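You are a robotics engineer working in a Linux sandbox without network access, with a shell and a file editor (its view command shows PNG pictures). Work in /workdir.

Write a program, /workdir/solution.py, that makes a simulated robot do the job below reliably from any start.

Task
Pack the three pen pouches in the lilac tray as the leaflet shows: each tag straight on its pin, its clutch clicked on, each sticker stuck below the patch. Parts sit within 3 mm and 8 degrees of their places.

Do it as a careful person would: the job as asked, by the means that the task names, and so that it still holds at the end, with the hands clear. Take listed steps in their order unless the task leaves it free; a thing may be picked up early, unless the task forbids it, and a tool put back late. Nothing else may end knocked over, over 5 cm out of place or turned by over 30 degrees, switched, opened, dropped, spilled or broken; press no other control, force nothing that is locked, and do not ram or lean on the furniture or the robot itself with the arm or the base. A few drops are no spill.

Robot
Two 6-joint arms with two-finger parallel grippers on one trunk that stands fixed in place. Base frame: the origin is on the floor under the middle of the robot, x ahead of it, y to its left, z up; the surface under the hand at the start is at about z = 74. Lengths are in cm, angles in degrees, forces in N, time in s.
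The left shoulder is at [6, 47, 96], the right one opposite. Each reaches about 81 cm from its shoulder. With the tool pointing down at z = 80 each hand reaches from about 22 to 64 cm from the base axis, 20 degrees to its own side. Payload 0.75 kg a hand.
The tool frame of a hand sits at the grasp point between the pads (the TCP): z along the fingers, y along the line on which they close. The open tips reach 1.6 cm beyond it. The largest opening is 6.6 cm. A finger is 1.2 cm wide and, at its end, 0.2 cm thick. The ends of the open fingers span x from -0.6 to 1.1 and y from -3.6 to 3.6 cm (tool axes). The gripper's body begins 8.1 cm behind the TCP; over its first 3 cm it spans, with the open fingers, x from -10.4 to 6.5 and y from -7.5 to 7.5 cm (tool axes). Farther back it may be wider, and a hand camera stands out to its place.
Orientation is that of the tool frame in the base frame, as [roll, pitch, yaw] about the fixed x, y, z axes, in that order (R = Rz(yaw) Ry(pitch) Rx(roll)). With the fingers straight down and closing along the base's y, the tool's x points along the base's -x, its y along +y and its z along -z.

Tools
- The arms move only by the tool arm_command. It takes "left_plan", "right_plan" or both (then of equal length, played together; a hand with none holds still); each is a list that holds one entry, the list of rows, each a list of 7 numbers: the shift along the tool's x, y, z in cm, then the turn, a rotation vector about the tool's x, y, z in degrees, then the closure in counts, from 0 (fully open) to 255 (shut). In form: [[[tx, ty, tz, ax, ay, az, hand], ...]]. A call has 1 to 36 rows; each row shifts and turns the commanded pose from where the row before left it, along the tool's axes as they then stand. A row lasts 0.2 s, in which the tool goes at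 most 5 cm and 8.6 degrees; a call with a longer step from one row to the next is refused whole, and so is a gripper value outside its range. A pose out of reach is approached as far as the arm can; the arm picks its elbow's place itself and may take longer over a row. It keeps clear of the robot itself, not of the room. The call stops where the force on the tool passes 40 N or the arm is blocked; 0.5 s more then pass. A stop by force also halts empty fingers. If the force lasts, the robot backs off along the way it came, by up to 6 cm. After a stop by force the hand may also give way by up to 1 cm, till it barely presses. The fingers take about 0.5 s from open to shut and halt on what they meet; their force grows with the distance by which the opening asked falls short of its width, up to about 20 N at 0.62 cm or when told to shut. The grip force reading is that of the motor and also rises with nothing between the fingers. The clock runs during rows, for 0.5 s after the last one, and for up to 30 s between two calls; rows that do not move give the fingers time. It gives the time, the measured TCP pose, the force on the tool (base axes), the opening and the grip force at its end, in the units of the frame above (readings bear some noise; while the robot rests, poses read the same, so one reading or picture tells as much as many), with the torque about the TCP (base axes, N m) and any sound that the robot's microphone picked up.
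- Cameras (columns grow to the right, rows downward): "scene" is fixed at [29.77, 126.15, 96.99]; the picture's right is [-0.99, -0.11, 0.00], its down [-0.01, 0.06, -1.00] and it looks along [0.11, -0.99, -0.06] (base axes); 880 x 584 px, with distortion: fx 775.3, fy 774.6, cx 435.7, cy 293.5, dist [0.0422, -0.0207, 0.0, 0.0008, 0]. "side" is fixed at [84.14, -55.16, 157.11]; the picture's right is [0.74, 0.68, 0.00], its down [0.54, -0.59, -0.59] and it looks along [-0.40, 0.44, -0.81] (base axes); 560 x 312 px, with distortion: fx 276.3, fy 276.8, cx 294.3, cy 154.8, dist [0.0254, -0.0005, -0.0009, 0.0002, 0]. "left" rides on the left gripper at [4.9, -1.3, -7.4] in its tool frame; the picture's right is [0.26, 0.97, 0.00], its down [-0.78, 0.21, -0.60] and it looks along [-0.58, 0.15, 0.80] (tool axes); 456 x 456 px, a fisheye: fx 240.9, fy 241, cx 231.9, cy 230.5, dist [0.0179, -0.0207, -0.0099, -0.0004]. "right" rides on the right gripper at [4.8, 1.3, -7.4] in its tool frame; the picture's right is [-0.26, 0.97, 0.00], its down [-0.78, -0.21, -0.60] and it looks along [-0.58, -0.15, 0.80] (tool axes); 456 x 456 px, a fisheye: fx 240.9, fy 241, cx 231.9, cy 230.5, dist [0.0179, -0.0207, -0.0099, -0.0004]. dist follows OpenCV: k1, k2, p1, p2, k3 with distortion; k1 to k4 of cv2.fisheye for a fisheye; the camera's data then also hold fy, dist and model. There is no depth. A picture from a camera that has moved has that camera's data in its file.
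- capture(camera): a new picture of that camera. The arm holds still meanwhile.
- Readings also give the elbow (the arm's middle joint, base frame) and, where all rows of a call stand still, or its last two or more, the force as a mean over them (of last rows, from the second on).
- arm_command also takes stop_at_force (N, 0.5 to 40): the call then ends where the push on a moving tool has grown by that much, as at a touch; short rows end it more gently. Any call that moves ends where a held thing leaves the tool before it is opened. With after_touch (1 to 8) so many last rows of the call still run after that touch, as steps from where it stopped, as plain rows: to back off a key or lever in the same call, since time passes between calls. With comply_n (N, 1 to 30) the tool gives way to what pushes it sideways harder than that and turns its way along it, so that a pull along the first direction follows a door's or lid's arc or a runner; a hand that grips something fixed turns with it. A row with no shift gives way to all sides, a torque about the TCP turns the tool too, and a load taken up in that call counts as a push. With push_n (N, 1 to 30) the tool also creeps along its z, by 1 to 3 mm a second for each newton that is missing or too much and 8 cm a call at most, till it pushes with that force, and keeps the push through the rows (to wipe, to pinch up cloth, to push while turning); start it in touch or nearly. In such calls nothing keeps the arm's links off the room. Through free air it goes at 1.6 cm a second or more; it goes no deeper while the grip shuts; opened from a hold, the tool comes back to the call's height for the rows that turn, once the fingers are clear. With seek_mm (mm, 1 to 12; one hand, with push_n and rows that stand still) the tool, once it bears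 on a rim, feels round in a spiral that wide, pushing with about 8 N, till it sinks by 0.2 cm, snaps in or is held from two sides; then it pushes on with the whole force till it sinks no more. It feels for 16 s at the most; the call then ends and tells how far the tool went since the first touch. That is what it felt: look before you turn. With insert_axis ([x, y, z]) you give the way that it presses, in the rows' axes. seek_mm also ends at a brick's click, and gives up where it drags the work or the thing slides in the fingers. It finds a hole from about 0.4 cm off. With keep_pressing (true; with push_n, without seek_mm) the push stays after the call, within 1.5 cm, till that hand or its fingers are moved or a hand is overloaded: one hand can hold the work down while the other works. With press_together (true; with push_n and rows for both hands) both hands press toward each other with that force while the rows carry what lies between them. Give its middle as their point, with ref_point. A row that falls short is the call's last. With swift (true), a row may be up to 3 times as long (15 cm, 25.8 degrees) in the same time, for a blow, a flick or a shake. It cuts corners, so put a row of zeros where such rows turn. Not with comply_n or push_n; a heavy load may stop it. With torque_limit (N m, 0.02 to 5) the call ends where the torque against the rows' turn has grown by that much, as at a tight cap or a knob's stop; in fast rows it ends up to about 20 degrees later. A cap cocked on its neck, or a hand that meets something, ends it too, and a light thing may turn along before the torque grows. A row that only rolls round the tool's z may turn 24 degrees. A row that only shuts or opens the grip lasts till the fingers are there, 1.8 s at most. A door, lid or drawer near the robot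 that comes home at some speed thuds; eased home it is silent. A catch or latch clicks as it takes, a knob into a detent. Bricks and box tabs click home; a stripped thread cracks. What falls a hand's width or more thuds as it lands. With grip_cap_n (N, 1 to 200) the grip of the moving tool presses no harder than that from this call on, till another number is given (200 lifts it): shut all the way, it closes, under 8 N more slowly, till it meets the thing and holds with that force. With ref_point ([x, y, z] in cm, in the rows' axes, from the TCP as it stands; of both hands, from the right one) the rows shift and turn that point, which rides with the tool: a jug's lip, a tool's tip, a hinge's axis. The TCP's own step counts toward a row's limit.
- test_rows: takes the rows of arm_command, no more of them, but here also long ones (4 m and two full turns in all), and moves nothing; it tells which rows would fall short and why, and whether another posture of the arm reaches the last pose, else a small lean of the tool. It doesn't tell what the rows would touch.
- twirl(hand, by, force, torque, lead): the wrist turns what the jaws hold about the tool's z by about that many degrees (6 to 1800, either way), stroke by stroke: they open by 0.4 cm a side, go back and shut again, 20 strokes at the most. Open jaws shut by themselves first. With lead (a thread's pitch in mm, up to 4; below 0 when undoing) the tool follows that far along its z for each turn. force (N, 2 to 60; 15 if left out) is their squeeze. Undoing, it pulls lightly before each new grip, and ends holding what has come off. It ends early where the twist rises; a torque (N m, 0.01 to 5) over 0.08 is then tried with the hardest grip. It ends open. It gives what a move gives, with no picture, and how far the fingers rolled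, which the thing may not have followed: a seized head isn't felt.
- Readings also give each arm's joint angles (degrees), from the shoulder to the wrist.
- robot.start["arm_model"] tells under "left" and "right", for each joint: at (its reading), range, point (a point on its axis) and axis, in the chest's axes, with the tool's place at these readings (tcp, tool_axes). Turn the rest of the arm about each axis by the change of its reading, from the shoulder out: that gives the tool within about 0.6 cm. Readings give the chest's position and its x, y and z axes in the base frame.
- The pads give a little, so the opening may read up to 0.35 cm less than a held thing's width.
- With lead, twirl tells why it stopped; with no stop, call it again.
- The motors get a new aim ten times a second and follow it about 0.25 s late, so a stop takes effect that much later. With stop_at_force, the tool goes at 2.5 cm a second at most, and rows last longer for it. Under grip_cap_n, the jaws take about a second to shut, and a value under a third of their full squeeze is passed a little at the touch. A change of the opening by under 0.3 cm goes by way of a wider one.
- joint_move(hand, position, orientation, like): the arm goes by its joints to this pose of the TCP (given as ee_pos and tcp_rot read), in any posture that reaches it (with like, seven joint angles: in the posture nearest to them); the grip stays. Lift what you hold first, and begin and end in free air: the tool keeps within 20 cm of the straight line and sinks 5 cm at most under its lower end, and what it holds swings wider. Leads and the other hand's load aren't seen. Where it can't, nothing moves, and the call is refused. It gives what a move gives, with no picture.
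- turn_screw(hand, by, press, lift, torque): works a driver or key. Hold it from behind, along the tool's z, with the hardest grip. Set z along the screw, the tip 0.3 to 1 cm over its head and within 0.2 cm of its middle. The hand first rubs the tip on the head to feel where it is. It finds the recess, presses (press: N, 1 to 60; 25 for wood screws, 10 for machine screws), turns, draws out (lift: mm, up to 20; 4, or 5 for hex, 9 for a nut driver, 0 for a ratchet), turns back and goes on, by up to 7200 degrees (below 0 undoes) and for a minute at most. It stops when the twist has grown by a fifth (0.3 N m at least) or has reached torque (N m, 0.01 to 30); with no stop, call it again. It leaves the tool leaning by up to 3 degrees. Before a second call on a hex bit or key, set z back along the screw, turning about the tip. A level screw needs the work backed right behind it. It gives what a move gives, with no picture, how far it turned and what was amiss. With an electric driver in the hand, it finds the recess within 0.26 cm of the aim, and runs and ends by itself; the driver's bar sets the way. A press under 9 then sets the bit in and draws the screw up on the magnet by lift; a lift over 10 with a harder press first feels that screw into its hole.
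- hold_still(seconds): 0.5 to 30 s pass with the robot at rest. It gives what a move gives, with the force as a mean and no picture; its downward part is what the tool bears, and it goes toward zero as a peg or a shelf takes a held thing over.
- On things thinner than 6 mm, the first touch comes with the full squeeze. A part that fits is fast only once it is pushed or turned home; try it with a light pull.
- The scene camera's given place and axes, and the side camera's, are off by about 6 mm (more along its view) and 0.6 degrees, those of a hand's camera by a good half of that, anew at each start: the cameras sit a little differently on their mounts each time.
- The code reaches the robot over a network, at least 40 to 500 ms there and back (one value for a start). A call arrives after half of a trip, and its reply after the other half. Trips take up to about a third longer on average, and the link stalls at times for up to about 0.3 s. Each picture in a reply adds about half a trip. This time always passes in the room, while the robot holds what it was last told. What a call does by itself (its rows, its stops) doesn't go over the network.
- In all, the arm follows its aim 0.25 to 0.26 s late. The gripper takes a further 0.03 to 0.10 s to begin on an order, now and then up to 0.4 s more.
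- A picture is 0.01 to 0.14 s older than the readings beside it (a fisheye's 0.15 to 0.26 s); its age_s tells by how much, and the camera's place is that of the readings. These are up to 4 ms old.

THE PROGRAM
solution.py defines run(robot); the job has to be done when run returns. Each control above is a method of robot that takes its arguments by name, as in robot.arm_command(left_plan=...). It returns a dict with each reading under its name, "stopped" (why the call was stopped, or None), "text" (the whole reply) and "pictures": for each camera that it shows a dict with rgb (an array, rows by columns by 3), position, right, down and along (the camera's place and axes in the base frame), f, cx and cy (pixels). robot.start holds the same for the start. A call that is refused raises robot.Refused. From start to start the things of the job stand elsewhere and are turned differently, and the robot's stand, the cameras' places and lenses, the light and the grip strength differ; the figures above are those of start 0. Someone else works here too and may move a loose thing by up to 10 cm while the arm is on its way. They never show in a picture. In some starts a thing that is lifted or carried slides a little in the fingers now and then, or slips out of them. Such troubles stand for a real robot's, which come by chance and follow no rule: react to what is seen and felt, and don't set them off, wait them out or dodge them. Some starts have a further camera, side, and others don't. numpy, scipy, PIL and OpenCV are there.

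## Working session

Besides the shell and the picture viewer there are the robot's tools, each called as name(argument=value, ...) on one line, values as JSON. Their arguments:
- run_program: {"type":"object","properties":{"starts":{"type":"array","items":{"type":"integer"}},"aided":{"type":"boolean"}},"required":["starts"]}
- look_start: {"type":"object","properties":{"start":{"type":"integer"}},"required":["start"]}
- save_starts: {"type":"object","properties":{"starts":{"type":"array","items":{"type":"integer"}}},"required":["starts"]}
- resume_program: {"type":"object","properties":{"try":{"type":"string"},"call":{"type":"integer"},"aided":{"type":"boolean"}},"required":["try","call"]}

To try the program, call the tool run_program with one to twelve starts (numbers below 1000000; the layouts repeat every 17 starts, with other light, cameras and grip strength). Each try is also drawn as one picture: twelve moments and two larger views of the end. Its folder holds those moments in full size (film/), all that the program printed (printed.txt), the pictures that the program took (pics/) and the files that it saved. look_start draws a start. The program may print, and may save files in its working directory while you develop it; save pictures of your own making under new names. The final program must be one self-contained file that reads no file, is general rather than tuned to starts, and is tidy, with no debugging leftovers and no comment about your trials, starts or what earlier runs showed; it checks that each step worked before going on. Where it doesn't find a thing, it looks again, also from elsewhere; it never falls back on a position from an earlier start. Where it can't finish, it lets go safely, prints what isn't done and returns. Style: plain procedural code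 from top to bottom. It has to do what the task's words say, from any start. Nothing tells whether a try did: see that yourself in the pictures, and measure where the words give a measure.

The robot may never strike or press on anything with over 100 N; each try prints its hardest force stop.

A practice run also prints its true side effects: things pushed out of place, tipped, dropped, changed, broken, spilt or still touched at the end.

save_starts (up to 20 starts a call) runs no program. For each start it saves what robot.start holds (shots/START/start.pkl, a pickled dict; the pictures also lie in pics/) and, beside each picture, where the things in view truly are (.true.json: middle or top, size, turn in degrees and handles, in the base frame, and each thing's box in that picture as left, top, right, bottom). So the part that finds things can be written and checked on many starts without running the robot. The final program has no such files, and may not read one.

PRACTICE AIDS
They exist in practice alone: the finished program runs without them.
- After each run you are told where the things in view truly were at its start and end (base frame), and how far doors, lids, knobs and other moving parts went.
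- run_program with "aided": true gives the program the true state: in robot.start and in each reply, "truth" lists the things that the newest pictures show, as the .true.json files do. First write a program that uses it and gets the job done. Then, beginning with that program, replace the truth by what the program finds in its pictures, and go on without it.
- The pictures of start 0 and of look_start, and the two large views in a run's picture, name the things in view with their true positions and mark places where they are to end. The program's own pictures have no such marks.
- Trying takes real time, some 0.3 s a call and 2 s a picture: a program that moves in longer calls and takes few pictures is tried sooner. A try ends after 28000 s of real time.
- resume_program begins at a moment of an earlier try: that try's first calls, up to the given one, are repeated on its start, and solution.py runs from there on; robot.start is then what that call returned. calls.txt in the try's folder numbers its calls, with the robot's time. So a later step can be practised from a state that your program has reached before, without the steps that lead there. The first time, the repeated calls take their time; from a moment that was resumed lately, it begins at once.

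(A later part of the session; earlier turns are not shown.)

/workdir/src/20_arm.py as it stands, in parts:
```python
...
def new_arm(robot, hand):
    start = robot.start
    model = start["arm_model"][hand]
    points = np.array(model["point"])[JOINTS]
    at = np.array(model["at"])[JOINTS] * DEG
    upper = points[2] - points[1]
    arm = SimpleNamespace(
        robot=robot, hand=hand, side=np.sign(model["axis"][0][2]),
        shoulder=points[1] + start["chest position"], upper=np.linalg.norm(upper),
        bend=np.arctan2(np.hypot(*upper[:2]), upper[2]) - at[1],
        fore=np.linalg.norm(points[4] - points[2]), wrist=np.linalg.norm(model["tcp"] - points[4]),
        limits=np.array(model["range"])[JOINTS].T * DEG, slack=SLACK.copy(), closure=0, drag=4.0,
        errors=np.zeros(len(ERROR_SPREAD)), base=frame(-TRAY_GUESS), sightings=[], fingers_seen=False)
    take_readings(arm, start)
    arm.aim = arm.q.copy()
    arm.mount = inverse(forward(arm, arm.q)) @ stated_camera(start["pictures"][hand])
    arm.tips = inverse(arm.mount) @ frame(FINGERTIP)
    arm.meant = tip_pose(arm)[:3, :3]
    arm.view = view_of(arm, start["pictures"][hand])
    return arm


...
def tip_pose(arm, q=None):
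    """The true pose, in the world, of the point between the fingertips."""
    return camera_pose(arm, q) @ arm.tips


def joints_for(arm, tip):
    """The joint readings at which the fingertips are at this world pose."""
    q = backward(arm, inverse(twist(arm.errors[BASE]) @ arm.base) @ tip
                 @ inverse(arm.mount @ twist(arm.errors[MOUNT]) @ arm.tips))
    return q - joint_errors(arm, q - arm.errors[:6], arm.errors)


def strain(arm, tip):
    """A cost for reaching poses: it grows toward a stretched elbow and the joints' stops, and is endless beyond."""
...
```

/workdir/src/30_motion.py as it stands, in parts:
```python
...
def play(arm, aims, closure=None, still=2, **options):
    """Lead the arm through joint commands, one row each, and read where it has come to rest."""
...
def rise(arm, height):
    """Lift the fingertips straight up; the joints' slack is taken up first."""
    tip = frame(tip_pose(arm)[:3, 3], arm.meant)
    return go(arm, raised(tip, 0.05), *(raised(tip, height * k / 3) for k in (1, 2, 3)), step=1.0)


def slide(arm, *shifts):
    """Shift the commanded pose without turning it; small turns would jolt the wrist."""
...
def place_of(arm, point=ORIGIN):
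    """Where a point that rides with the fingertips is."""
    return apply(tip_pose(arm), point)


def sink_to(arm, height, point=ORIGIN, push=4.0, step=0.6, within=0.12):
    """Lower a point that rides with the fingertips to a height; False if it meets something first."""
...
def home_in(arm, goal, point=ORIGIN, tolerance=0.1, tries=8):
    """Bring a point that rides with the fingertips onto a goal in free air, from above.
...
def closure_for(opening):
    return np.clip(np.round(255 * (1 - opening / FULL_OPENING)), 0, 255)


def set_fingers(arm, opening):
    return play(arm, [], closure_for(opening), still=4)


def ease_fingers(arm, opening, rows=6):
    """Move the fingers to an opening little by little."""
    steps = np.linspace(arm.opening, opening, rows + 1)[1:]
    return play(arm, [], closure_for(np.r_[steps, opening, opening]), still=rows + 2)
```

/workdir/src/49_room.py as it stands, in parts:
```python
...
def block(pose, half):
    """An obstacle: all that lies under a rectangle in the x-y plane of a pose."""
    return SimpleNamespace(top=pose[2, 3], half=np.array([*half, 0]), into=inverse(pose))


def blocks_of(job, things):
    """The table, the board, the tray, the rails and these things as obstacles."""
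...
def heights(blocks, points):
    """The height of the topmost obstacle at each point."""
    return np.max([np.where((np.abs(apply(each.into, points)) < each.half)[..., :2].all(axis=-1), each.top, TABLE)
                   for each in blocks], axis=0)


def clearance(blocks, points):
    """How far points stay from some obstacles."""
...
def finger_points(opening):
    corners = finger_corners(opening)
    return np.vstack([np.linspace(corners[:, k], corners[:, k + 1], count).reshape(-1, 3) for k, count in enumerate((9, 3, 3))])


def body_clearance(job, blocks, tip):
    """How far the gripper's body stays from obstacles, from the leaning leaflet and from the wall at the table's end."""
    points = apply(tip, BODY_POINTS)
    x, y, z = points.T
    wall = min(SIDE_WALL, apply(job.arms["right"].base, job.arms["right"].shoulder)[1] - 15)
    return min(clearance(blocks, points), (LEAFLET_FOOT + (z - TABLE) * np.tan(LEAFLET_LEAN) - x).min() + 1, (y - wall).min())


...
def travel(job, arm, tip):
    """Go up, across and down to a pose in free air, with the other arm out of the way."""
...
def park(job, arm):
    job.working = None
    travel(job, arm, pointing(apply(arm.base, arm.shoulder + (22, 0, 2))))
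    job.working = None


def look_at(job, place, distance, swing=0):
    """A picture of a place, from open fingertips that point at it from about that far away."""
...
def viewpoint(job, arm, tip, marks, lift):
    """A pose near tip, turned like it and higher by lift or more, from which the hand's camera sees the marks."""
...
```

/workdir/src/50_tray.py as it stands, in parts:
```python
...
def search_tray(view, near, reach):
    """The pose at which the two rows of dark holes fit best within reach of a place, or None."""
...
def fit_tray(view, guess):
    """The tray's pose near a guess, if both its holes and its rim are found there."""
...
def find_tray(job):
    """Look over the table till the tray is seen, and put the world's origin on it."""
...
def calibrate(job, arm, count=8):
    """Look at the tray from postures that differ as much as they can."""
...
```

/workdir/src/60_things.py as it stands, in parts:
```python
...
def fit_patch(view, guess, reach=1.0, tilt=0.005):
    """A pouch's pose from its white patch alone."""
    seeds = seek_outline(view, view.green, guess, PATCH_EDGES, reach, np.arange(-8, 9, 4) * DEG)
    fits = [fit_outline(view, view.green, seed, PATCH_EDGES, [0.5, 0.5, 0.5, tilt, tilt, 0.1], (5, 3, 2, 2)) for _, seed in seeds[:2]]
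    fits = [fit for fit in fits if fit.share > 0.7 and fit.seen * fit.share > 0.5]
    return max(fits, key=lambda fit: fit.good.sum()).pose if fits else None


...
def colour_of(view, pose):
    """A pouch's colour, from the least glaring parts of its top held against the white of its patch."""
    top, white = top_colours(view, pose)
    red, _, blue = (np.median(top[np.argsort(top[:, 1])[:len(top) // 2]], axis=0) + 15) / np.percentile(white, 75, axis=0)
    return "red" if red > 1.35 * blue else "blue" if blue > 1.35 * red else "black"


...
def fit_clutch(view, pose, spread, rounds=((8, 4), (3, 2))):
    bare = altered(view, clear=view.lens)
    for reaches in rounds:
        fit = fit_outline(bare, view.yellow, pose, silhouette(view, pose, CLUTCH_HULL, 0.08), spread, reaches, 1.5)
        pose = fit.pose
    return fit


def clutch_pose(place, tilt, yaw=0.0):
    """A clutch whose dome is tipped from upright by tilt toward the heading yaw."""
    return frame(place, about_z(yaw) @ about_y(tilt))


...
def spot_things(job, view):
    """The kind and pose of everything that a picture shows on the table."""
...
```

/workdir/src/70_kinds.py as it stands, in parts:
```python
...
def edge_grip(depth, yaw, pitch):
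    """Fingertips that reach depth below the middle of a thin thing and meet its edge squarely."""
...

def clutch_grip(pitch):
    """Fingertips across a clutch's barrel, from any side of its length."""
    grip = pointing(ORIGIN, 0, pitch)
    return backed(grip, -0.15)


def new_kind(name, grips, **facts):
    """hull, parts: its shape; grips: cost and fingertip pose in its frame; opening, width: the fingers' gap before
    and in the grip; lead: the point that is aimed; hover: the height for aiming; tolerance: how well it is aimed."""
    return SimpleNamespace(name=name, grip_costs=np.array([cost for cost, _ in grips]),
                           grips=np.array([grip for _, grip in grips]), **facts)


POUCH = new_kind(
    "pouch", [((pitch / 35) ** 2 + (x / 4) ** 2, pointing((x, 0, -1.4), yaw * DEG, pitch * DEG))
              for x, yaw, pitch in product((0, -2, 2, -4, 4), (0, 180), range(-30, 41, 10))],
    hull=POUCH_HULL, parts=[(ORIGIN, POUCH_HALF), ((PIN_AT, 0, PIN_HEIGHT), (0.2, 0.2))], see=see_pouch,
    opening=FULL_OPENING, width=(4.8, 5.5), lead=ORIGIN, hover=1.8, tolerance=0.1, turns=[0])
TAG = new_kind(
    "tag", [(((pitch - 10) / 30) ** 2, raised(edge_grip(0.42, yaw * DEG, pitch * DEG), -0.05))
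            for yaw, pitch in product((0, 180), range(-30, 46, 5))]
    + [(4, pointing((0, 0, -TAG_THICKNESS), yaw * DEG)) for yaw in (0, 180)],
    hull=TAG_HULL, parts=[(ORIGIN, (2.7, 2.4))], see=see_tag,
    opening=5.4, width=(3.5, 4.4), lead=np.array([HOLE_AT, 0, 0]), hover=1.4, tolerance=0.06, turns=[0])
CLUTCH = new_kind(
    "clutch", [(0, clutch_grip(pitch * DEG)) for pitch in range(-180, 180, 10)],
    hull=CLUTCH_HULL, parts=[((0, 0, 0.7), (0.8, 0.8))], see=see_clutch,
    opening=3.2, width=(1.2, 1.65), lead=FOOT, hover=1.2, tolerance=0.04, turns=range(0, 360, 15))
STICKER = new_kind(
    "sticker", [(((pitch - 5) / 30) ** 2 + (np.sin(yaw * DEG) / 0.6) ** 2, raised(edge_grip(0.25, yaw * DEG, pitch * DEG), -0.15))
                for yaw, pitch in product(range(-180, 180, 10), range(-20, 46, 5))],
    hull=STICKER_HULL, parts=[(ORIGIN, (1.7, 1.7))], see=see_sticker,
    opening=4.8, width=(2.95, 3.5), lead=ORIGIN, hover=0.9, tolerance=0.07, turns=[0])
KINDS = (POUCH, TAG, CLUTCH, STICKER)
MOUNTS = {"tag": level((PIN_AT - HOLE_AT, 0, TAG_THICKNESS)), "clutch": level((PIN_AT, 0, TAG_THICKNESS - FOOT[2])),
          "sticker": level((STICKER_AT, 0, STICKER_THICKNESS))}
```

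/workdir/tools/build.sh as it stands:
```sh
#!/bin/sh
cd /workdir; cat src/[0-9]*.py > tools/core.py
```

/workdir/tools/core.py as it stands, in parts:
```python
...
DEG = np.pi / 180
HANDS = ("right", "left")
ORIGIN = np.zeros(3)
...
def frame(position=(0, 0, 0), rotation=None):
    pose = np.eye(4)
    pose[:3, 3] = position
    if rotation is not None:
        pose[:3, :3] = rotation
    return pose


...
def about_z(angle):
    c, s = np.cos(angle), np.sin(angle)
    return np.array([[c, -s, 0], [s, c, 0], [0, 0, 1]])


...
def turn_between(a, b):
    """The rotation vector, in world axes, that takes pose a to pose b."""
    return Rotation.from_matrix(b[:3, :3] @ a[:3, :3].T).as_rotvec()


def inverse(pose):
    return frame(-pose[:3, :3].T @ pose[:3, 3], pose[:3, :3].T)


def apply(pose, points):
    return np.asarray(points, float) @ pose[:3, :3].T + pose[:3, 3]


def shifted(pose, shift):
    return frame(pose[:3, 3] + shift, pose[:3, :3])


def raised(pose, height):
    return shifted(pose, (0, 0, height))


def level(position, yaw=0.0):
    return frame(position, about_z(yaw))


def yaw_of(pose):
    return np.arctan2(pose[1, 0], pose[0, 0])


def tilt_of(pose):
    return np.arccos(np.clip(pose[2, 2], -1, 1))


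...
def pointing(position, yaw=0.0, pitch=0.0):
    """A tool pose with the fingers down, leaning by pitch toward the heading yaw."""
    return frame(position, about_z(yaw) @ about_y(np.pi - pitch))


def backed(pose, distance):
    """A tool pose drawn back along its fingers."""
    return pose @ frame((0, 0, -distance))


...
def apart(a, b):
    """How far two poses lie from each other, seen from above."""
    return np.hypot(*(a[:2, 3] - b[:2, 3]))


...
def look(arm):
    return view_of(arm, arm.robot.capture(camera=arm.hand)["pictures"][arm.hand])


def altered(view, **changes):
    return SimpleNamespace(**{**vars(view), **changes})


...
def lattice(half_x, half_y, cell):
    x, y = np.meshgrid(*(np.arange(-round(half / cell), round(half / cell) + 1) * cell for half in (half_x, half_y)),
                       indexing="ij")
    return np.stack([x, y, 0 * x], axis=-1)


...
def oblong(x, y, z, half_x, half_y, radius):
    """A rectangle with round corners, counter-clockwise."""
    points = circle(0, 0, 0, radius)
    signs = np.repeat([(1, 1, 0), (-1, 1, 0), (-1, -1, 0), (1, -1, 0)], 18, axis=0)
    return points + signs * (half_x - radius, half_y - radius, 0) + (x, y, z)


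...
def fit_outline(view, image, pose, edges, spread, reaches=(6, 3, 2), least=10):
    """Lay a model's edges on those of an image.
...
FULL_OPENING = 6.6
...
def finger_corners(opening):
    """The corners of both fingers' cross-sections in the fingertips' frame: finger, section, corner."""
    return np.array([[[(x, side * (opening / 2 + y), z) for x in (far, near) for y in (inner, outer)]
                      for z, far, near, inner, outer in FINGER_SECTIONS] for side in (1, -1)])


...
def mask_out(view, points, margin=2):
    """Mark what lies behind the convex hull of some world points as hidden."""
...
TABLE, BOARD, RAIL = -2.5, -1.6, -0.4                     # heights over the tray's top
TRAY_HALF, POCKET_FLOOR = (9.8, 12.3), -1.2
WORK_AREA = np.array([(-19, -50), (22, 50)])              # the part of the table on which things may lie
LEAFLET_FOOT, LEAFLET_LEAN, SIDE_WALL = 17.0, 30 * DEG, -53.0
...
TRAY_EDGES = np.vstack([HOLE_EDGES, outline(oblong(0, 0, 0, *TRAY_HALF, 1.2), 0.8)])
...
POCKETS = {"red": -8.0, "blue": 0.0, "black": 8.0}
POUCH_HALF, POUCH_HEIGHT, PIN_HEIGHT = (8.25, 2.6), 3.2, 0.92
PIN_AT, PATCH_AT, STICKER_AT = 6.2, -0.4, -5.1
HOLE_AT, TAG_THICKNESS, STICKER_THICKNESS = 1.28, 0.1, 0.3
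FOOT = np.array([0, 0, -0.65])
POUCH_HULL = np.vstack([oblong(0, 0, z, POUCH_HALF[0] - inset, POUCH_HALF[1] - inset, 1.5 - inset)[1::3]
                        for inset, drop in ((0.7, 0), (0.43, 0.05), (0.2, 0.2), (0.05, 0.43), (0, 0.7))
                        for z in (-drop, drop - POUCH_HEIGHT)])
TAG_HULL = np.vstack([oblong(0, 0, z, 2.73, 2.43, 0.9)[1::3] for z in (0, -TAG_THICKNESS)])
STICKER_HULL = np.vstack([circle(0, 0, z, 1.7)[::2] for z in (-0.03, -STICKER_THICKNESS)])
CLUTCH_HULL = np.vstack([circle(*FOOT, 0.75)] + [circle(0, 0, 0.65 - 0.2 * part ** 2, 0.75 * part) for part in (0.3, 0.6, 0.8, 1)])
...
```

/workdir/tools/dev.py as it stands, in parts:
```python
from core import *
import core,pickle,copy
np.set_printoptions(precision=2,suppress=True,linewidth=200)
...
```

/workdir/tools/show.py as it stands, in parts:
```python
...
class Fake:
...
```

```bash
cd /workdir && python - <<'E'
p='src/70_kinds.py';s=open(p).read()
a=s.index('def clutch_grip(');b=s.index('def new_kind(')
s=s[:a]+s[b:]
a=s.index('POUCH = new_kind(');b=s.index('KINDS = (')
s=s[:a]+'''POUCH = new_kind(
    "pouch", [((x / 4) ** 2, pointing((x, 0, -1.4), yaw * DEG, pitch * DEG))
              for x, yaw, pitch in product((0, -2, 2, -4, 4), (0, 180), range(-30, 41, 10))],
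    hull=POUCH_HULL, parts=[(ORIGIN, POUCH_HALF), ((PIN_AT, 0, PIN_HEIGHT), (0.2, 0.2))], see=see_pouch,
    opening=FULL_OPENING, width=(4.8, 5.5), lead=ORIGIN, hover=1.8, tolerance=0.1, turns=[0])
TAG = new_kind(
    "tag", [(0, raised(edge_grip(0.42, yaw * DEG, pitch * DEG), -0.05)) for yaw, pitch in product((0, 180), range(-30, 46, 5))]
    + [(4, pointing((0, 0, -TAG_THICKNESS), yaw * DEG)) for yaw in (0, 180)],
    hull=TAG_HULL, parts=[(ORIGIN, (2.7, 2.4))], see=see_tag,
    opening=5.4, width=(3.5, 4.4), lead=np.array([HOLE_AT, 0, 0]), hover=1.4, tolerance=0.06, turns=[0])
CLUTCH = new_kind(
    "clutch", [(0, backed(pointing(ORIGIN, 0, pitch * DEG), -0.12)) for pitch in range(-180, 180, 10)],
    hull=CLUTCH_HULL, parts=[((0, 0, 0.7), (0.8, 0.8))], see=see_clutch,
    opening=3.2, width=(1.2, 1.65), lead=FOOT, hover=1.2, tolerance=0.04, turns=range(0, 360, 15))
STICKER = new_kind(
    "sticker", [((np.sin(yaw * DEG) / 0.6) ** 2, raised(edge_grip(0.18, yaw * DEG, pitch * DEG), -0.15))
                for yaw, pitch in product(range(-180, 180, 10), range(-20, 46, 5))],
    hull=STICKER_HULL, parts=[(ORIGIN, (1.7, 1.7))], see=see_sticker,
    opening=4.8, width=(2.95, 3.5), lead=ORIGIN, hover=0.9, tolerance=0.07, turns=[0])
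'''+s[b:]
open(p,'w').write(s)
p='src/30_motion.py';s=open(p).read()
s=s[:s.index('def ease_fingers(')]
s=s.replace("return play(arm, [], closure_for(opening), still=4)","return play(arm, [], closure_for(opening), still=6, grip_cap_n=20)")
open(p,'w').write(s)
p='src/20_arm.py';s=open(p).read()
s=s.replace("closure=0, drag=4.0,","closure=0, drag=4.0, load=[],")
open(p,'w').write(s)
E
cat > src/75_scene.py <<'E'
# ---------------------------------------------------------------- what is known to lie where

def new_job(robot):
    arms = {hand: new_arm(robot, hand) for hand in HANDS}
    return SimpleNamespace(arms=arms, working=arms["left"], tray=np.eye(4), rails=[], things=[], hint=ORIGIN, searches=0)


def things_of(job, kind):
    return [thing for thing in job.things if thing.kind is kind]


def others(job, thing):
    return [each for each in job.things if each is not thing]


def placed(job, kind, colour):
    """The thing of this kind that has been seen in its place on or as the pouch of this colour, or None."""
    return next((thing for thing in things_of(job, kind) if thing.home == colour), None)


def goal_of(job, kind, colour):
    if kind is POUCH:
        return job.tray @ frame((0, POCKETS[colour], POCKET_FLOOR + POUCH_HEIGHT))
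    return placed(job, POUCH, colour).pose @ MOUNTS[kind.name]


def settled(pose):
    """A measured pose, made level where it nearly is."""
    return level(pose[:3, 3], yaw_of(pose)) if tilt_of(pose) < 5 * DEG else pose


def forget(job, thing, place):
    job.things, job.hint = others(job, thing), place


def note_things(job, view):
    """Add what a picture shows to what is known; a nearer sight replaces a farther one."""
    for kind, pose in spot_things(job, view):
        distance = np.linalg.norm(pose[:3, 3] - view.pose[:3, 3])
        thing = next((each for each in things_of(job, kind) if apart(each.pose, pose) < (2 if kind is CLUTCH else 3.3)), None)
        if thing is None:
            thing = SimpleNamespace(kind=kind, home=None, distance=np.inf, failures=0)
            job.things.append(thing)
        if distance < thing.distance:
            thing.pose, thing.distance = settled(pose), distance
            thing.colour = colour_of(view, pose) if kind is POUCH else None


def all_known(job, kind):
    things = things_of(job, kind)
    return len({thing.colour for thing in things} if kind is POUCH else things) >= len(POCKETS)


def search(job, kinds):
    """Look over the table, starting where something was last missed, till all things of these kinds are known.

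    Each search looks from other angles than the one before.
    """
    places = [np.array([x, y, BOARD]) for x in (-8, 10) for y in (-40, -22, 0, 22, 40)]
    swing, job.searches = (0, 25, -25)[job.searches % 3], job.searches + 1
    place = np.r_[np.clip(job.hint[:2], *WORK_AREA), BOARD]
    while not all(all_known(job, kind) for kind in kinds):
        note_things(job, look_at(job, place, 13, swing))
        if not places:
            break
        place = places.pop(int(np.argmin([np.linalg.norm(each - job.hint) + np.linalg.norm(each - place) for each in places])))


def note_rails(job):
    """The tags and the stickers start out on narrow rails, with their rims free on both sides."""
    job.rails = [block(level((*thing.pose[:2, 3], RAIL)), (3.5, 1.0)) for thing in job.things if thing.kind in (TAG, STICKER)]


def sight_tray(job, view):
    """Measure the tray anew, as it may have been moved; the answer is the move, or None if it isn't made out."""
    view = altered(view, clear=view.clear.copy())
    for pouch in things_of(job, POUCH):
        mask_out(view, apply(pouch.pose, POUCH_HULL))
    fit = fit_outline(view, view.grey, job.tray, TRAY_EDGES, [0.5, 0.5, 0.1, 0.003, 0.003, 0.03], (5, 3, 2))
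    if fit.share < 0.7 or fit.good.sum() < 30:
        guess = search_tray(view, job.tray[:3, 3], 12)
        fit = None if guess is None else fit_tray(view, guess)
    if fit is None:
        return None
    move = settled(fit.pose) @ inverse(job.tray)
    job.tray = move @ job.tray
    for thing in job.things:
        if thing.home:
            thing.pose = move @ thing.pose
    return move


def sight_pouch(view, pouch):
    """Measure a packed pouch anew by its patch; the answer is its move, or None if the patch isn't made out."""
    pose = fit_patch(view, pouch.pose)
    if pose is None:
        return None
    move, pouch.pose = settled(pose) @ inverse(pouch.pose), settled(pose)
    return move


E
cat > src/80_plan.py <<'E'
# ---------------------------------------------------------------- planning

HAND_OVER = 4.0                       # the cost of putting a thing down on its way, to take it anew


def variants(kind, poses):
    """The poses in which a thing would look the same."""
    return poses[..., None, :, :] @ np.array([level(ORIGIN, turn * DEG) for turn in kind.turns])


def holding_costs(job, kind, sites):
    """The fingertips' poses for each site, variant and grip, and what they cost each arm."""
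    tips = variants(kind, sites)[:, :, None] @ kind.grips
    pitch = np.arctan2(-tips[..., 2, 0], -tips[..., 2, 2]) / DEG
    usable = (-39 < pitch) & (pitch < 47) & (np.abs(tips[..., 2, 1]) < 0.22)
    costs = np.full((*usable.shape, len(job.arms)), np.inf)
    costs[usable] = np.transpose([strain(arm, tips[usable]) + ((pitch[usable] - 8) / 40) ** 2 for arm in job.arms.values()])
    return tips, costs + kind.grip_costs[:, None] / 2


def crowding(job, thing, site, tip, taking):
    """A cost for holding a thing at a site among the others; endless where the hand doesn't fit."""
    blocks = blocks_of(job, others(job, thing))
    points = apply(tip, np.vstack([finger_points(gap) for gap in (thing.kind.opening, thing.kind.width[0] + 0.3)]))
    fingers = clearance(blocks, points + (0, 0, 0.55))
    body = body_clearance(job, blocks_of(job, others(job, thing) + [altered(thing, pose=site)]), tip)
    if fingers < 0 or body < 0.6 or taking and clearance(blocks, points) < -0.15:
        return np.inf
    return 2 * max(0, 0.7 - fingers) + max(0, 2.5 - body) / 2


def plan(job, thing, goals, stages=()):
    """The first move of the cheapest way to take a thing to one of the goals, directly or by one of the stages."""
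    sites, count = np.array([thing.pose, *goals, *stages]), 1 + len(goals)
    tips, costs = holding_costs(job, thing.kind, sites)
    checked = np.zeros(costs.shape[:3], bool)
    for _ in range(600):
        best = costs.min(axis=1)
        first, second = best + best[0], best + best[1:count].min(axis=0)
        totals = first.min(axis=(1, 2)) + np.r_[np.inf, np.zeros(count - 1), second[count:].min(axis=(1, 2)) + HAND_OVER]
        site = np.argmin(totals)
        if np.isinf(totals[site]):
            break
        grip, arm = np.unravel_index(np.argmin(first[site]), first.shape[1:])
        holds = [(0, grip, arm), (site, grip, arm)]
        if site >= count:
            then = np.unravel_index(np.argmin(second[site]), first.shape[1:])
            holds += [(site, *then), (1 + np.argmin(best[(slice(1, count), *then)]), *then)]
        keys = [(at, np.argmin(costs[at, :, how, by]), how) for at, how, by in holds]
        if all(checked[key] for key in keys):
            start, end = (variants(thing.kind, sites[at])[variant] for at, variant, _ in keys[:2])
            return SimpleNamespace(thing=thing, arm=job.arms[HANDS[arm]], grip=thing.kind.grips[grip], start=start, end=end,
                                   cost=totals[site], direct=site < count, colour=None)
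        for key in keys:
            if not checked[key]:
                checked[key] = True
                costs[key] += crowding(job, thing, sites[key[0]], tips[key], key[0] == 0)
    return None


def free_spots(job, thing, half, yaws):
    """Level poses on the bare table or board with room for a rectangle."""
    blocks, spots = blocks_of(job, others(job, thing)), []
    places = lattice(15, 40, 2.5).reshape(-1, 3) - (0.5, 0, 0)
    for yaw in yaws:
        points = places[:, None] + lattice(*half, 0.7).reshape(-1, 3) @ about_z(yaw * DEG).T
        ground = heights(blocks, points)
        bare = (np.ptp(ground, axis=1) < 0.05) & (ground[:, 0] < BOARD + 0.05)
        inside = (points[..., 0].min(axis=1) > WORK_AREA[0, 0]) & (points[..., 0].max(axis=1) < LEAFLET_FOOT - 2)
        spots += [level((x, y, z), yaw * DEG) for (x, y, _), z in zip(places[bare & inside], ground[bare & inside, 0])]
    return spots


def is_vacant(job, thing, pocket):
    return heights(blocks_of(job, others(job, thing)), apply(pocket, lattice(7.7, 2.1, 0.7))).max() < POCKET_FLOOR + 0.05


def stages_for(job, thing):
    """Where a thing can be put down to be taken anew; a sticker's glue allows none."""
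    if thing.kind is POUCH:
        pockets = [goal_of(job, POUCH, colour) @ level(ORIGIN, yaw) for colour in POCKETS for yaw in (0, np.pi)]
        return ([pocket for pocket in pockets if is_vacant(job, thing, pocket)]
                + [raised(spot, POUCH_HEIGHT) for spot in free_spots(job, thing, (9.1, 3.5), range(0, 360, 30))])
    if thing.kind is TAG:
        row = [placed(job, POUCH, colour) for colour in POCKETS]
        gaps = [(a.pose[:3, 3] + b.pose[:3, 3]) / 2 for a, b in zip(row[:-1], row[1:]) if a and b]
        return [level(gap + job.tray[:3, :3] @ (x, 0, TAG_THICKNESS), yaw_of(job.tray) + turn * DEG)
                for gap, x, turn in product(gaps, (-4.6, -3, -1.5), (90, -90))]
    if thing.kind is CLUTCH:
        return [raised(spot, -FOOT[2]) for spot in free_spots(job, thing, (2.1, 2.1), [0])]
    return []


def plan_turning_over(job, clutch):
    """Tip a clutch most of a quarter turn toward upright; when it is let go it falls the rest of the way."""
    tilt = (110 if tilt_of(clutch.pose) > 135 * DEG else 20) * DEG
    lift = 0.05 - apply(clutch_pose(ORIGIN, tilt), CLUTCH_HULL)[:, 2].min()
    spots = sorted(free_spots(job, clutch, (2.8, 2.8), [0]), key=lambda spot: apart(spot, clutch.pose))[:40:2]
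    goals = [clutch_pose(spot[:3, 3] + (0, 0, lift), tilt, yaw * DEG) for spot in spots for yaw in range(0, 360, 30)]
    move = plan(job, clutch, goals) if goals else None
    return move and altered(move, cost=move.cost + 20)


def plan_for(job, thing, colour):
    if thing.kind is CLUTCH and tilt_of(thing.pose) > 45 * DEG:
        return plan_turning_over(job, thing)
    goal = goal_of(job, thing.kind, colour)
    if thing.kind is POUCH and (thing.colour != colour or not is_vacant(job, thing, goal)):
        return None
    move = plan(job, thing, [goal])
    if move is None or move.cost > HAND_OVER + 2:
        move = plan(job, thing, [goal], stages_for(job, thing))
    return move and altered(move, colour=colour if move.direct else None)


def open_places(job, kind):
    """The colours that are ready for a thing of this kind, those farthest from where such things lie first."""
    needs = {"pouch": [], "tag": [POUCH], "clutch": [POUCH, TAG], "sticker": [POUCH]}[kind.name]
    colours = [colour for colour in POCKETS if not placed(job, kind, colour) and all(placed(job, need, colour) for need in needs)]
    loose = [thing.pose for thing in things_of(job, kind) if not thing.home]
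    return sorted(colours, key=lambda colour: -sum(apart(pose, goal_of(job, kind, colour)) for pose in loose))


def next_move(job, kind):
    for colour in open_places(job, kind):
        moves = [plan_for(job, thing, colour) for thing in things_of(job, kind) if not thing.home]
        if any(moves):
            return min(filter(None, moves), key=lambda move: move.cost + 2 * move.thing.failures)
    return None


E
cat > src/85_handle.py <<'E'
# ---------------------------------------------------------------- picking and placing

PATCH_MARKS = oblong(PATCH_AT, 0, 0, 2.1, 2.1, 0.1)[::6]
# Where the clutch is aimed, try after try, from where the pin seems to be.
PIN_SEARCH = np.array([(0, 0), (1, 0), (-1, 0), (0, 1), (0, -1), (2, 0), (-2, 0), (1, 1), (1, -1), (-1, 1), (-1, -1)]) * 0.09


def holds(arm, kind):
    return kind.width[0] < arm.opening < kind.width[1]


def finger_room(job, thing, tip):
    """How far fingers that hold a thing at this pose stay from all else; below nought they would touch first."""
    return clearance(blocks_of(job, others(job, thing)), apply(tip, finger_points(thing.kind.width[0] + 0.4)))


def find_again(job, move):
    """Look at a thing from close above its grip; True if it lies as planned."""
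    arm, thing, kind = move.arm, move.thing, move.thing.kind
    for lift in (3, 6.5):
        travel(job, arm, viewpoint(job, arm, move.start @ move.grip, apply(thing.pose, kind.hull), lift))
        view = look(arm)
        pose = kind.see(job, view, thing.pose)
        if pose is not None:
            break
    else:
        forget(job, thing, thing.pose[:3, 3])
        note_things(job, view)
        return False
    planned, colour = move.start, thing.colour
    thing.pose, thing.distance = settled(pose), 0
    thing.colour = colour_of(view, pose) if kind is POUCH else None
    move.start = min(variants(kind, thing.pose), key=lambda each: np.linalg.norm(turn_between(planned, each)))
    return (thing.colour == colour and np.linalg.norm((move.start - planned)[:3, 3]) < 1.5
            and np.linalg.norm(turn_between(planned, move.start)) < 14 * DEG)


def pick(job, move):
    """Take a thing up; the answer is its pose in the fingertips' frame, or None."""
    arm, thing, kind = move.arm, move.thing, move.thing.kind
    set_fingers(arm, kind.opening)
    if not find_again(job, move):
        return None
    tip = move.start @ move.grip
    travel(job, arm, raised(tip, 2.6))
    if home_in(arm, tip[:3, 3] + (0, 0, 0.9), tolerance=0.15 if kind is POUCH else 0.09):
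        if finger_room(job, thing, tip) < 0.03 and kind is not CLUTCH:
            sink_to(arm, tip[2, 3] - 0.3, push=1.5, step=0.2)
        else:
            sink_to(arm, tip[2, 3] + 0.05, step=0.4)
        if place_of(arm)[2] < tip[2, 3] + 0.3:
            set_fingers(arm, 0)
    held = frame(apply(inverse(tip_pose(arm)), tip[:3, 3]) * (1, 0, 1)) @ inverse(move.grip)
    if arm.closure == 255 and holds(arm, kind) and rise(arm, 2.5) and holds(arm, kind):
        job.things = others(job, thing)
        return held
    thing.failures += 1
    let_go(arm, kind)
    return None


def let_go(arm, kind):
    arm.load = []
    set_fingers(arm, kind.opening)
    rise(arm, 2.5)


def see_held(job, view, kind, held):
    """A held thing's pose in the fingertips' frame, as the picture shows it; a small turn is taken for noise."""
    tip = view.pose @ view.tips
    if kind is CLUTCH:
        fit = fit_clutch(view, tip @ held, [0.3, 0.3, 0.08, 0.02, 0.02, 0])
        pose = fit.pose if fit.share > 0.5 else None
    else:
        pose = kind.see(job, view, tip @ held)
    if pose is None:
        return held
    seen = inverse(tip) @ pose
    if np.linalg.norm(turn_between(held, seen)) > 4 * DEG:
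        return seen
    return shifted(held, apply(seen, kind.lead) - apply(held, kind.lead))


def lies_true(job, move, held, goal):
    """Whether a new picture shows the held thing level and right over its goal."""
    kind, view = move.thing.kind, look(move.arm)
    pose = inverse(goal) @ view.pose @ view.tips @ see_held(job, view, kind, held)
    return np.hypot(*(apply(pose, kind.lead) - kind.lead)[:2]) < 0.2 and tilt_of(pose) < 12 * DEG and abs(yaw_of(pose)) < 6 * DEG


def click_on(arm, foot, seat):
    """Feel a clutch onto the pin's tip and push it home; True once it has clicked."""
    sink_to(arm, seat[2] + 1.0, foot, step=0.2)
    sink_to(arm, seat[2] + 0.35, foot, push=2.5, step=0.2)
    if place_of(arm, foot)[2] > seat[2] + 0.55:
        return False
    for _ in range(10):
        if "snap" in str(arm.reply.get("heard")) or arm.force[2] > arm.drag + 9:
            break
        slide(arm, (0, 0, -0.2))
    return place_of(arm, foot)[2] < seat[2] + 0.25


def lower(job, move, held, goal, attempt):
    """Bring a held thing down onto its goal; True once it is there."""
    arm, thing, kind = move.arm, move.thing, move.thing.kind
    lead, target = apply(held, kind.lead), apply(goal, kind.lead)
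    if kind is CLUTCH and move.colour:
        target[:2] += PIN_SEARCH[attempt % len(PIN_SEARCH)]
    if not home_in(arm, target + (0, 0, kind.hover), lead, kind.tolerance if move.colour else 0.12):
        return False
    if kind is CLUTCH and move.colour:
        return click_on(arm, lead, target)
    rest = target[2] + max(0, -finger_room(job, thing, goal @ inverse(held)))
    sink_to(arm, rest + (0.3 if kind is STICKER else 0), lead, push=3, step=0.4)
    if move.colour and kind is not POUCH and not lies_true(job, move, held, goal):
        return False
    if kind is STICKER:
        sink_to(arm, rest - 0.3, lead, push=4, step=0.2)
    return place_of(arm, lead)[2] < rest + 0.4


def deliver(job, move, held):
    """Carry a held thing to the move's end and set it down; True if it got there."""
    arm, thing, kind, goal = move.arm, move.thing, move.thing.kind, move.end
    pouch = placed(job, POUCH, move.colour) if move.colour and kind is not POUCH else None
    marks = apply(pouch.pose, PATCH_MARKS) if pouch else apply(goal, lattice(3, 3, 3)).reshape(-1, 3)
    tip, unseen = goal @ move.grip, 0
    for attempt in range(len(PIN_SEARCH) if pouch and kind is CLUTCH else 4):
        arm.load = [apply(held, kind.hull)]
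        travel(job, arm, viewpoint(job, arm, tip, marks, kind.hover + 1.2 + 2 * unseen))
        if not holds(arm, kind):
            return False
        view = look(arm)
        held = see_held(job, view, kind, held)
        mask_out(view, apply(view.pose @ view.tips @ held, kind.hull))
        moved = sight_pouch(view, pouch) if pouch else sight_tray(job, view) if kind is POUCH and is_over_tray(job, goal) else np.eye(4)
        if moved is None and unseen < 2:
            unseen += 1
            continue
        goal = goal if moved is None else moved @ goal
        turned = goal @ inverse(held)
        tip = turned if np.isfinite(strain(arm, turned)) and body_clearance(job, blocks_of(job, job.things), turned) > 0.3 else goal @ move.grip
        thing.pose = goal
        travel(job, arm, raised(tip, kind.hover + 1.7))
        if holds(arm, kind) and lower(job, move, held, goal, attempt):
            return True
        if not holds(arm, kind):
            return False
        rise(arm, 2)
    return False


def is_over_tray(job, pose):
    return (np.abs(apply(inverse(job.tray), pose[:3, 3])[:2]) < TRAY_HALF).all()


def press_down(job, arm, sticker):
    """Press a sticker's middle with the shut fingertips."""
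    set_fingers(arm, 0)
    corner = finger_corners(0)[0, 0] * (1, 0, 1)
    corner = corner[np.argmin((corner @ arm.meant.T)[:, 2])] * (abs(arm.meant[2, 0]) > 0.05)
    if home_in(arm, sticker.pose[:3, 3] + (0, 0, 0.8), corner, 0.3):
        sink_to(arm, sticker.pose[2, 3] - 0.8, corner, push=6, step=0.25)
    rise(arm, 2.5)
    set_fingers(arm, STICKER.opening)


def carry_out(job, move):
    """Pick a thing up and put it where the move ends, or else back where it lay."""
    arm, thing, kind = move.arm, move.thing, move.thing.kind
    held = pick(job, move)
    if held is None:
        return
    done = deliver(job, move, held)
    if not done and holds(arm, kind):
        thing.failures += 1
        move = altered(move, end=move.start, colour=None)
        done = deliver(job, move, held)
    lost_at = place_of(arm)
    let_go(arm, kind)
    if not done:
        return forget(job, thing, lost_at)
    if kind is CLUTCH:
        thing.pose = clutch_pose(thing.pose[:3, 3], round(tilt_of(thing.pose) / (90 * DEG)) * 90 * DEG, np.arctan2(*thing.pose[1::-1, 2]))
    job.things.append(thing)
    if move.colour:
        if kind is STICKER:
            press_down(job, arm, thing)
        check(job, thing, move.colour, arm)


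# ---------------------------------------------------------------- checking

def check(job, thing, colour, arm=None):
    """Look whether a thing is in its place, from near where an arm stands and then from elsewhere."""
    kind, pouch = thing.kind, placed(job, POUCH, colour)
    marks = np.vstack([apply(thing.pose, kind.hull), apply((pouch or thing).pose, PATCH_MARKS)])
    for swing in (None, 0, 30, -30)[arm is None:]:
        if swing is None:
            travel(job, arm, viewpoint(job, arm, frame(place_of(arm), arm.meant), marks, 0.5))
        view = look(arm) if swing is None else look_at(job, marks.mean(axis=0), 5, swing)
        base = sight_tray(job, view) if kind is POUCH else sight_pouch(view, pouch)
        pose = kind.see(job, view, thing.pose)
        if pose is not None and (base is not None or kind is POUCH):
            break
    if pose is None:
        return forget(job, thing, thing.pose[:3, 3])
    thing.pose = settled(pose)
    miss = inverse(goal_of(job, kind, colour)) @ pose
    straight = tilt_of(miss) < 8 * DEG and (kind is CLUTCH or abs(yaw_of(miss)) < 7 * DEG)
    thing.home = colour if straight and np.hypot(*miss[:2, 3]) < 0.29 and abs(miss[2, 3]) < 0.4 else None


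def do_step(job, kind):
    """Put all things of one kind in their places."""
    searches = 0
    for _ in range(24):
        if not open_places(job, kind):
            break
        move = next_move(job, kind) if searches or all_known(job, kind) else None
        if move:
            carry_out(job, move)
        elif searches < 5:
            searches += 1
            if all_known(job, kind):
                job.things = [thing for thing in job.things if thing.home or thing.kind is not kind]
            search(job, [kind])
        else:
            break


def run(robot):
    job = new_job(robot)
    if find_tray(job) and all(calibrate(job, arm) for arm in job.arms.values()):
        job.hint = np.array([0, 25, 0])
        search(job, KINDS)
        note_rails(job)
        for kind in KINDS:
            do_step(job, kind)
    park(job, job.working)
    for kind, colour in product(KINDS, POCKETS):
        if not placed(job, kind, colour):
            print(f"Not done: the {colour} pouch" + ("" if kind is POUCH else f"'s {kind.name}") + " isn't in its place.")
E
sh tools/build.sh
cat > tools/t25.py <<'E'
# offline planner test over all layouts, using truth
from dev import *; from show import Fake; from tr import truth as tru
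import time
def setup(s):
    d=pickle.load(open(f'/workdir/shots/{s}/start.pkl','rb'));T=tru(s)
    job=new_job(Fake(d));C=np.array([*[t for t in T if 'tray' in t['name']][0]['centre'][:2],76.5])
    for a in job.arms.values(): a.base=frame(-C)
    def add(kind,pose,colour=None): job.things.append(SimpleNamespace(kind=kind,pose=pose,colour=colour,home=None,failures=0,distance=0))
    for t in T:
        c=np.array(t['centre'])-C
        if 'pouch' in t['name']: add(POUCH,level((c[0],c[1],t['foot_top_z'][1]-76.5-1),(t['yaw']+90)*DEG),t['name'].split()[0])
        if 'clutch' in t['name']: add(CLUTCH,clutch_pose(c,round(t['tilt']/90)*90*DEG,0.5))
    for x in(-7.4,-.8,5.8): add(TAG,level((x,-19,-.3)));add(STICKER,level((x,-33.6,-.1)))
    note_rails(job);return job
def desc(m):
    a,b=m.start@m.grip,m.end@m.grip
    f=lambda T:f"y{np.arctan2(-T[0,1],T[1,1])/DEG:.0f}p{np.arctan2(-T[2,0],-T[2,2])/DEG:.0f}"
    return f"{m.arm.hand[0]}{m.cost:.0f}:{f(a)}>{f(b)}"+(f"={m.colour[:3]}" if m.colour else f"@({m.end[0,3]:.0f},{m.end[1,3]:.0f})")
if __name__=='__main__':
  for s in map(int,sys.argv[1:]) if sys.argv[1:] else range(17):
    job=setup(s);t0=time.time();print('==',s)
    for kind in KINDS:
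        out=[]
        for k in range(14):
            if not open_places(job,kind) or all(t.home for t in things_of(job,kind)): break
            m=next_move(job,kind)
            if not m: out.append('NONE');break
            out.append(desc(m));t=m.thing;t.pose=m.end;t.home=m.colour
            if kind is CLUTCH: t.pose=clutch_pose(t.pose[:3,3],round(tilt_of(t.pose)/(90*DEG))*90*DEG,np.arctan2(*t.pose[1::-1,2]))
        print('  ',kind.name[:3],' '.join(out),f'{time.time()-t0:.0f}s')
E
python tools/t25.py 0 2 5 10
```

```text
Traceback (most recent call last):
  File "/workdir/tools/t25.py", line 20, in <module>
    for s in map(int,sys.argv[1:]) if sys.argv[1:] else range(17):
                                      ^^^
NameError: name 'sys' is not defined. Did you forget to import 'sys'?
```

```bash
cd /workdir && sed -i 's/^import core,pickle,copy/import core,pickle,copy,sys/' tools/dev.py && python tools/t25.py 0 2 5 10
```

```text
== 0
   pou l10:y-173p20>y-0p20@(0,8) r1:y-0p10>y180p10=red r4:y-1p20>y-0p20=blu l4:y2p20>y-0p20=bla 1s
   tag r3:y-0p10>y-0p10=bla r1:y-0p5>y-0p5=blu r1:y-0p-5>y-0p-5=red 1s
   clu r1:y-61p20>y45p20=bla r1:y-136p10>y45p10=blu r2:y-166p-10>y-45p-10=red 2s
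   sti r1:y-0p5>y-0p5=bla r1:y-0p0>y-0p0=blu r1:y-0p-5>y-0p-5=red 2s
== 2
   pou l20:y6p40>y-0p40@(0,0) r6:y-0p40>y-0p40=red l3:y12p30>y-0p30=blu l2:y4p-10>y180p-10=bla 2s
   tag r12:y180p20>y90p20@(-5,-4) l4:y-90p35>y-0p35=bla r5:y-0p30>y-0p30=red NONE 2s
   clu l2:y-91p30>y-45p30=bla r3:y-1p30>y45p30=red 2s
   sti r8:y60p40>y60p40=bla r5:y60p25>y60p25=blu r2:y-0p10>y-0p10=red 3s
== 5
   pou l7:y-6p10>y-0p10@(0,0) r2:y-0p20>y-0p20=red l1:y-1p10>y-0p10=blu l0:y4p0>y-0p0=bla 1s
   tag r6:y180p10>y90p10@(-5,-4) l1:y-90p15>y-0p15=bla r6:y-0p30>y-0p30=blu r2:y-0p15>y-0p15=red 2s
   clu r5:y-1p-10>y120p-10@(-16,-5) l0:y-60p10>y-45p10=bla r22:y-16p40>y-0p-30@(-6,-28) r23:y89p40>y-60p-30@(2,-28) r23:y-60p40>y-44p-31@(2,-28) r2:y-60p30>y45p30=blu r24:y-0p40>y16p-31@(-8,-25) r1:y120p20>y45p20=red 3s
   sti r6:y70p30>y70p30=bla r3:y-0p5>y-0p5=blu r1:y-0p0>y-0p0=red 3s
== 10
   pou r3:y-153p-20>y-0p-20=red r0:y35p0>y-0p0=blu l5:y-5p10>y-90p10@(-8,28) r1:y90p10>y180p10=bla 1s
   tag r1:y-0p5>y-0p5=bla r1:y-0p0>y-0p0=blu r1:y-0p-5>y-0p-5=red 1s
   clu r1:y-1p10>y45p10=bla r1:y44p-10>y45p-10=blu r23:y-1p-30>y-0p40@(-0,22) NONE 2s
   sti r1:y-0p5>y-0p5=bla r1:y-0p0>y-0p0=blu r1:y-0p-5>y-0p-5=red 2s
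```

```bash
cd /workdir && cat > /tmp/d.py <<'E'
import sys;sys.path.insert(0,'/workdir/tools')
from t25 import *
job=setup(0);t=things_of(job,CLUTCH)[1];print(t.pose[:3,3])
a=job.arms['right']
for yaw in range(-180,180,45):
    tip=pointing(t.pose[:3,3],yaw*DEG,10*DEG);print(yaw,joints_for(a,tip)/DEG,strain(a,tip),crowding(job,t,t.pose,tip,True))
t=[p for p in things_of(job,POUCH) if p.colour=='red'][0];a=job.arms['left']
for yaw in (0,180):
    tip=t.pose@pointing((0,0,-1.4),yaw*DEG,20*DEG);print(yaw,joints_for(a,tip)/DEG,strain(a,tip),crowding(job,t,t.pose,tip,True))
E
python /tmp/d.py
```

```text
[  2.5 -27.3  -1. ]
-180 [   9.46   34.52   98.64    1.96   56.76 -171.75] inf 0.0
-135 [ 12.82  33.83 100.04  -6.51  54.84 151.97] 0.7795263478022755 0.0
-90 [ 14.92  31.06 105.57 -13.35  46.77 114.35] 0.4255905852836124 0.0
-45 [ 14.41  27.81 112.06 -14.79  35.9   71.07] 0.3636367628476695 0.0
0 [ 11.19  25.99 115.7   -4.05  28.52  14.58] 1.090888812860581 0.0
45 [  7.31  26.71 114.27  11.7   31.59 -47.26] 0.7009929536431903 0.0
90 [  5.45  29.52 108.65  15.04  41.87 -95.76] 0.3109525628243338 0.0
135 [   6.48   32.75  102.2     9.99   51.78 -135.15] 0.5760870672644646 0.0
0 [ 27.72  28.62 112.57 -27.8   24.67  58.63] 2.053266019885482 0.0
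180 [  18.59   45.71   77.85    8.84   74.87 -158.1 ] 1.355918987199204 0.0
```

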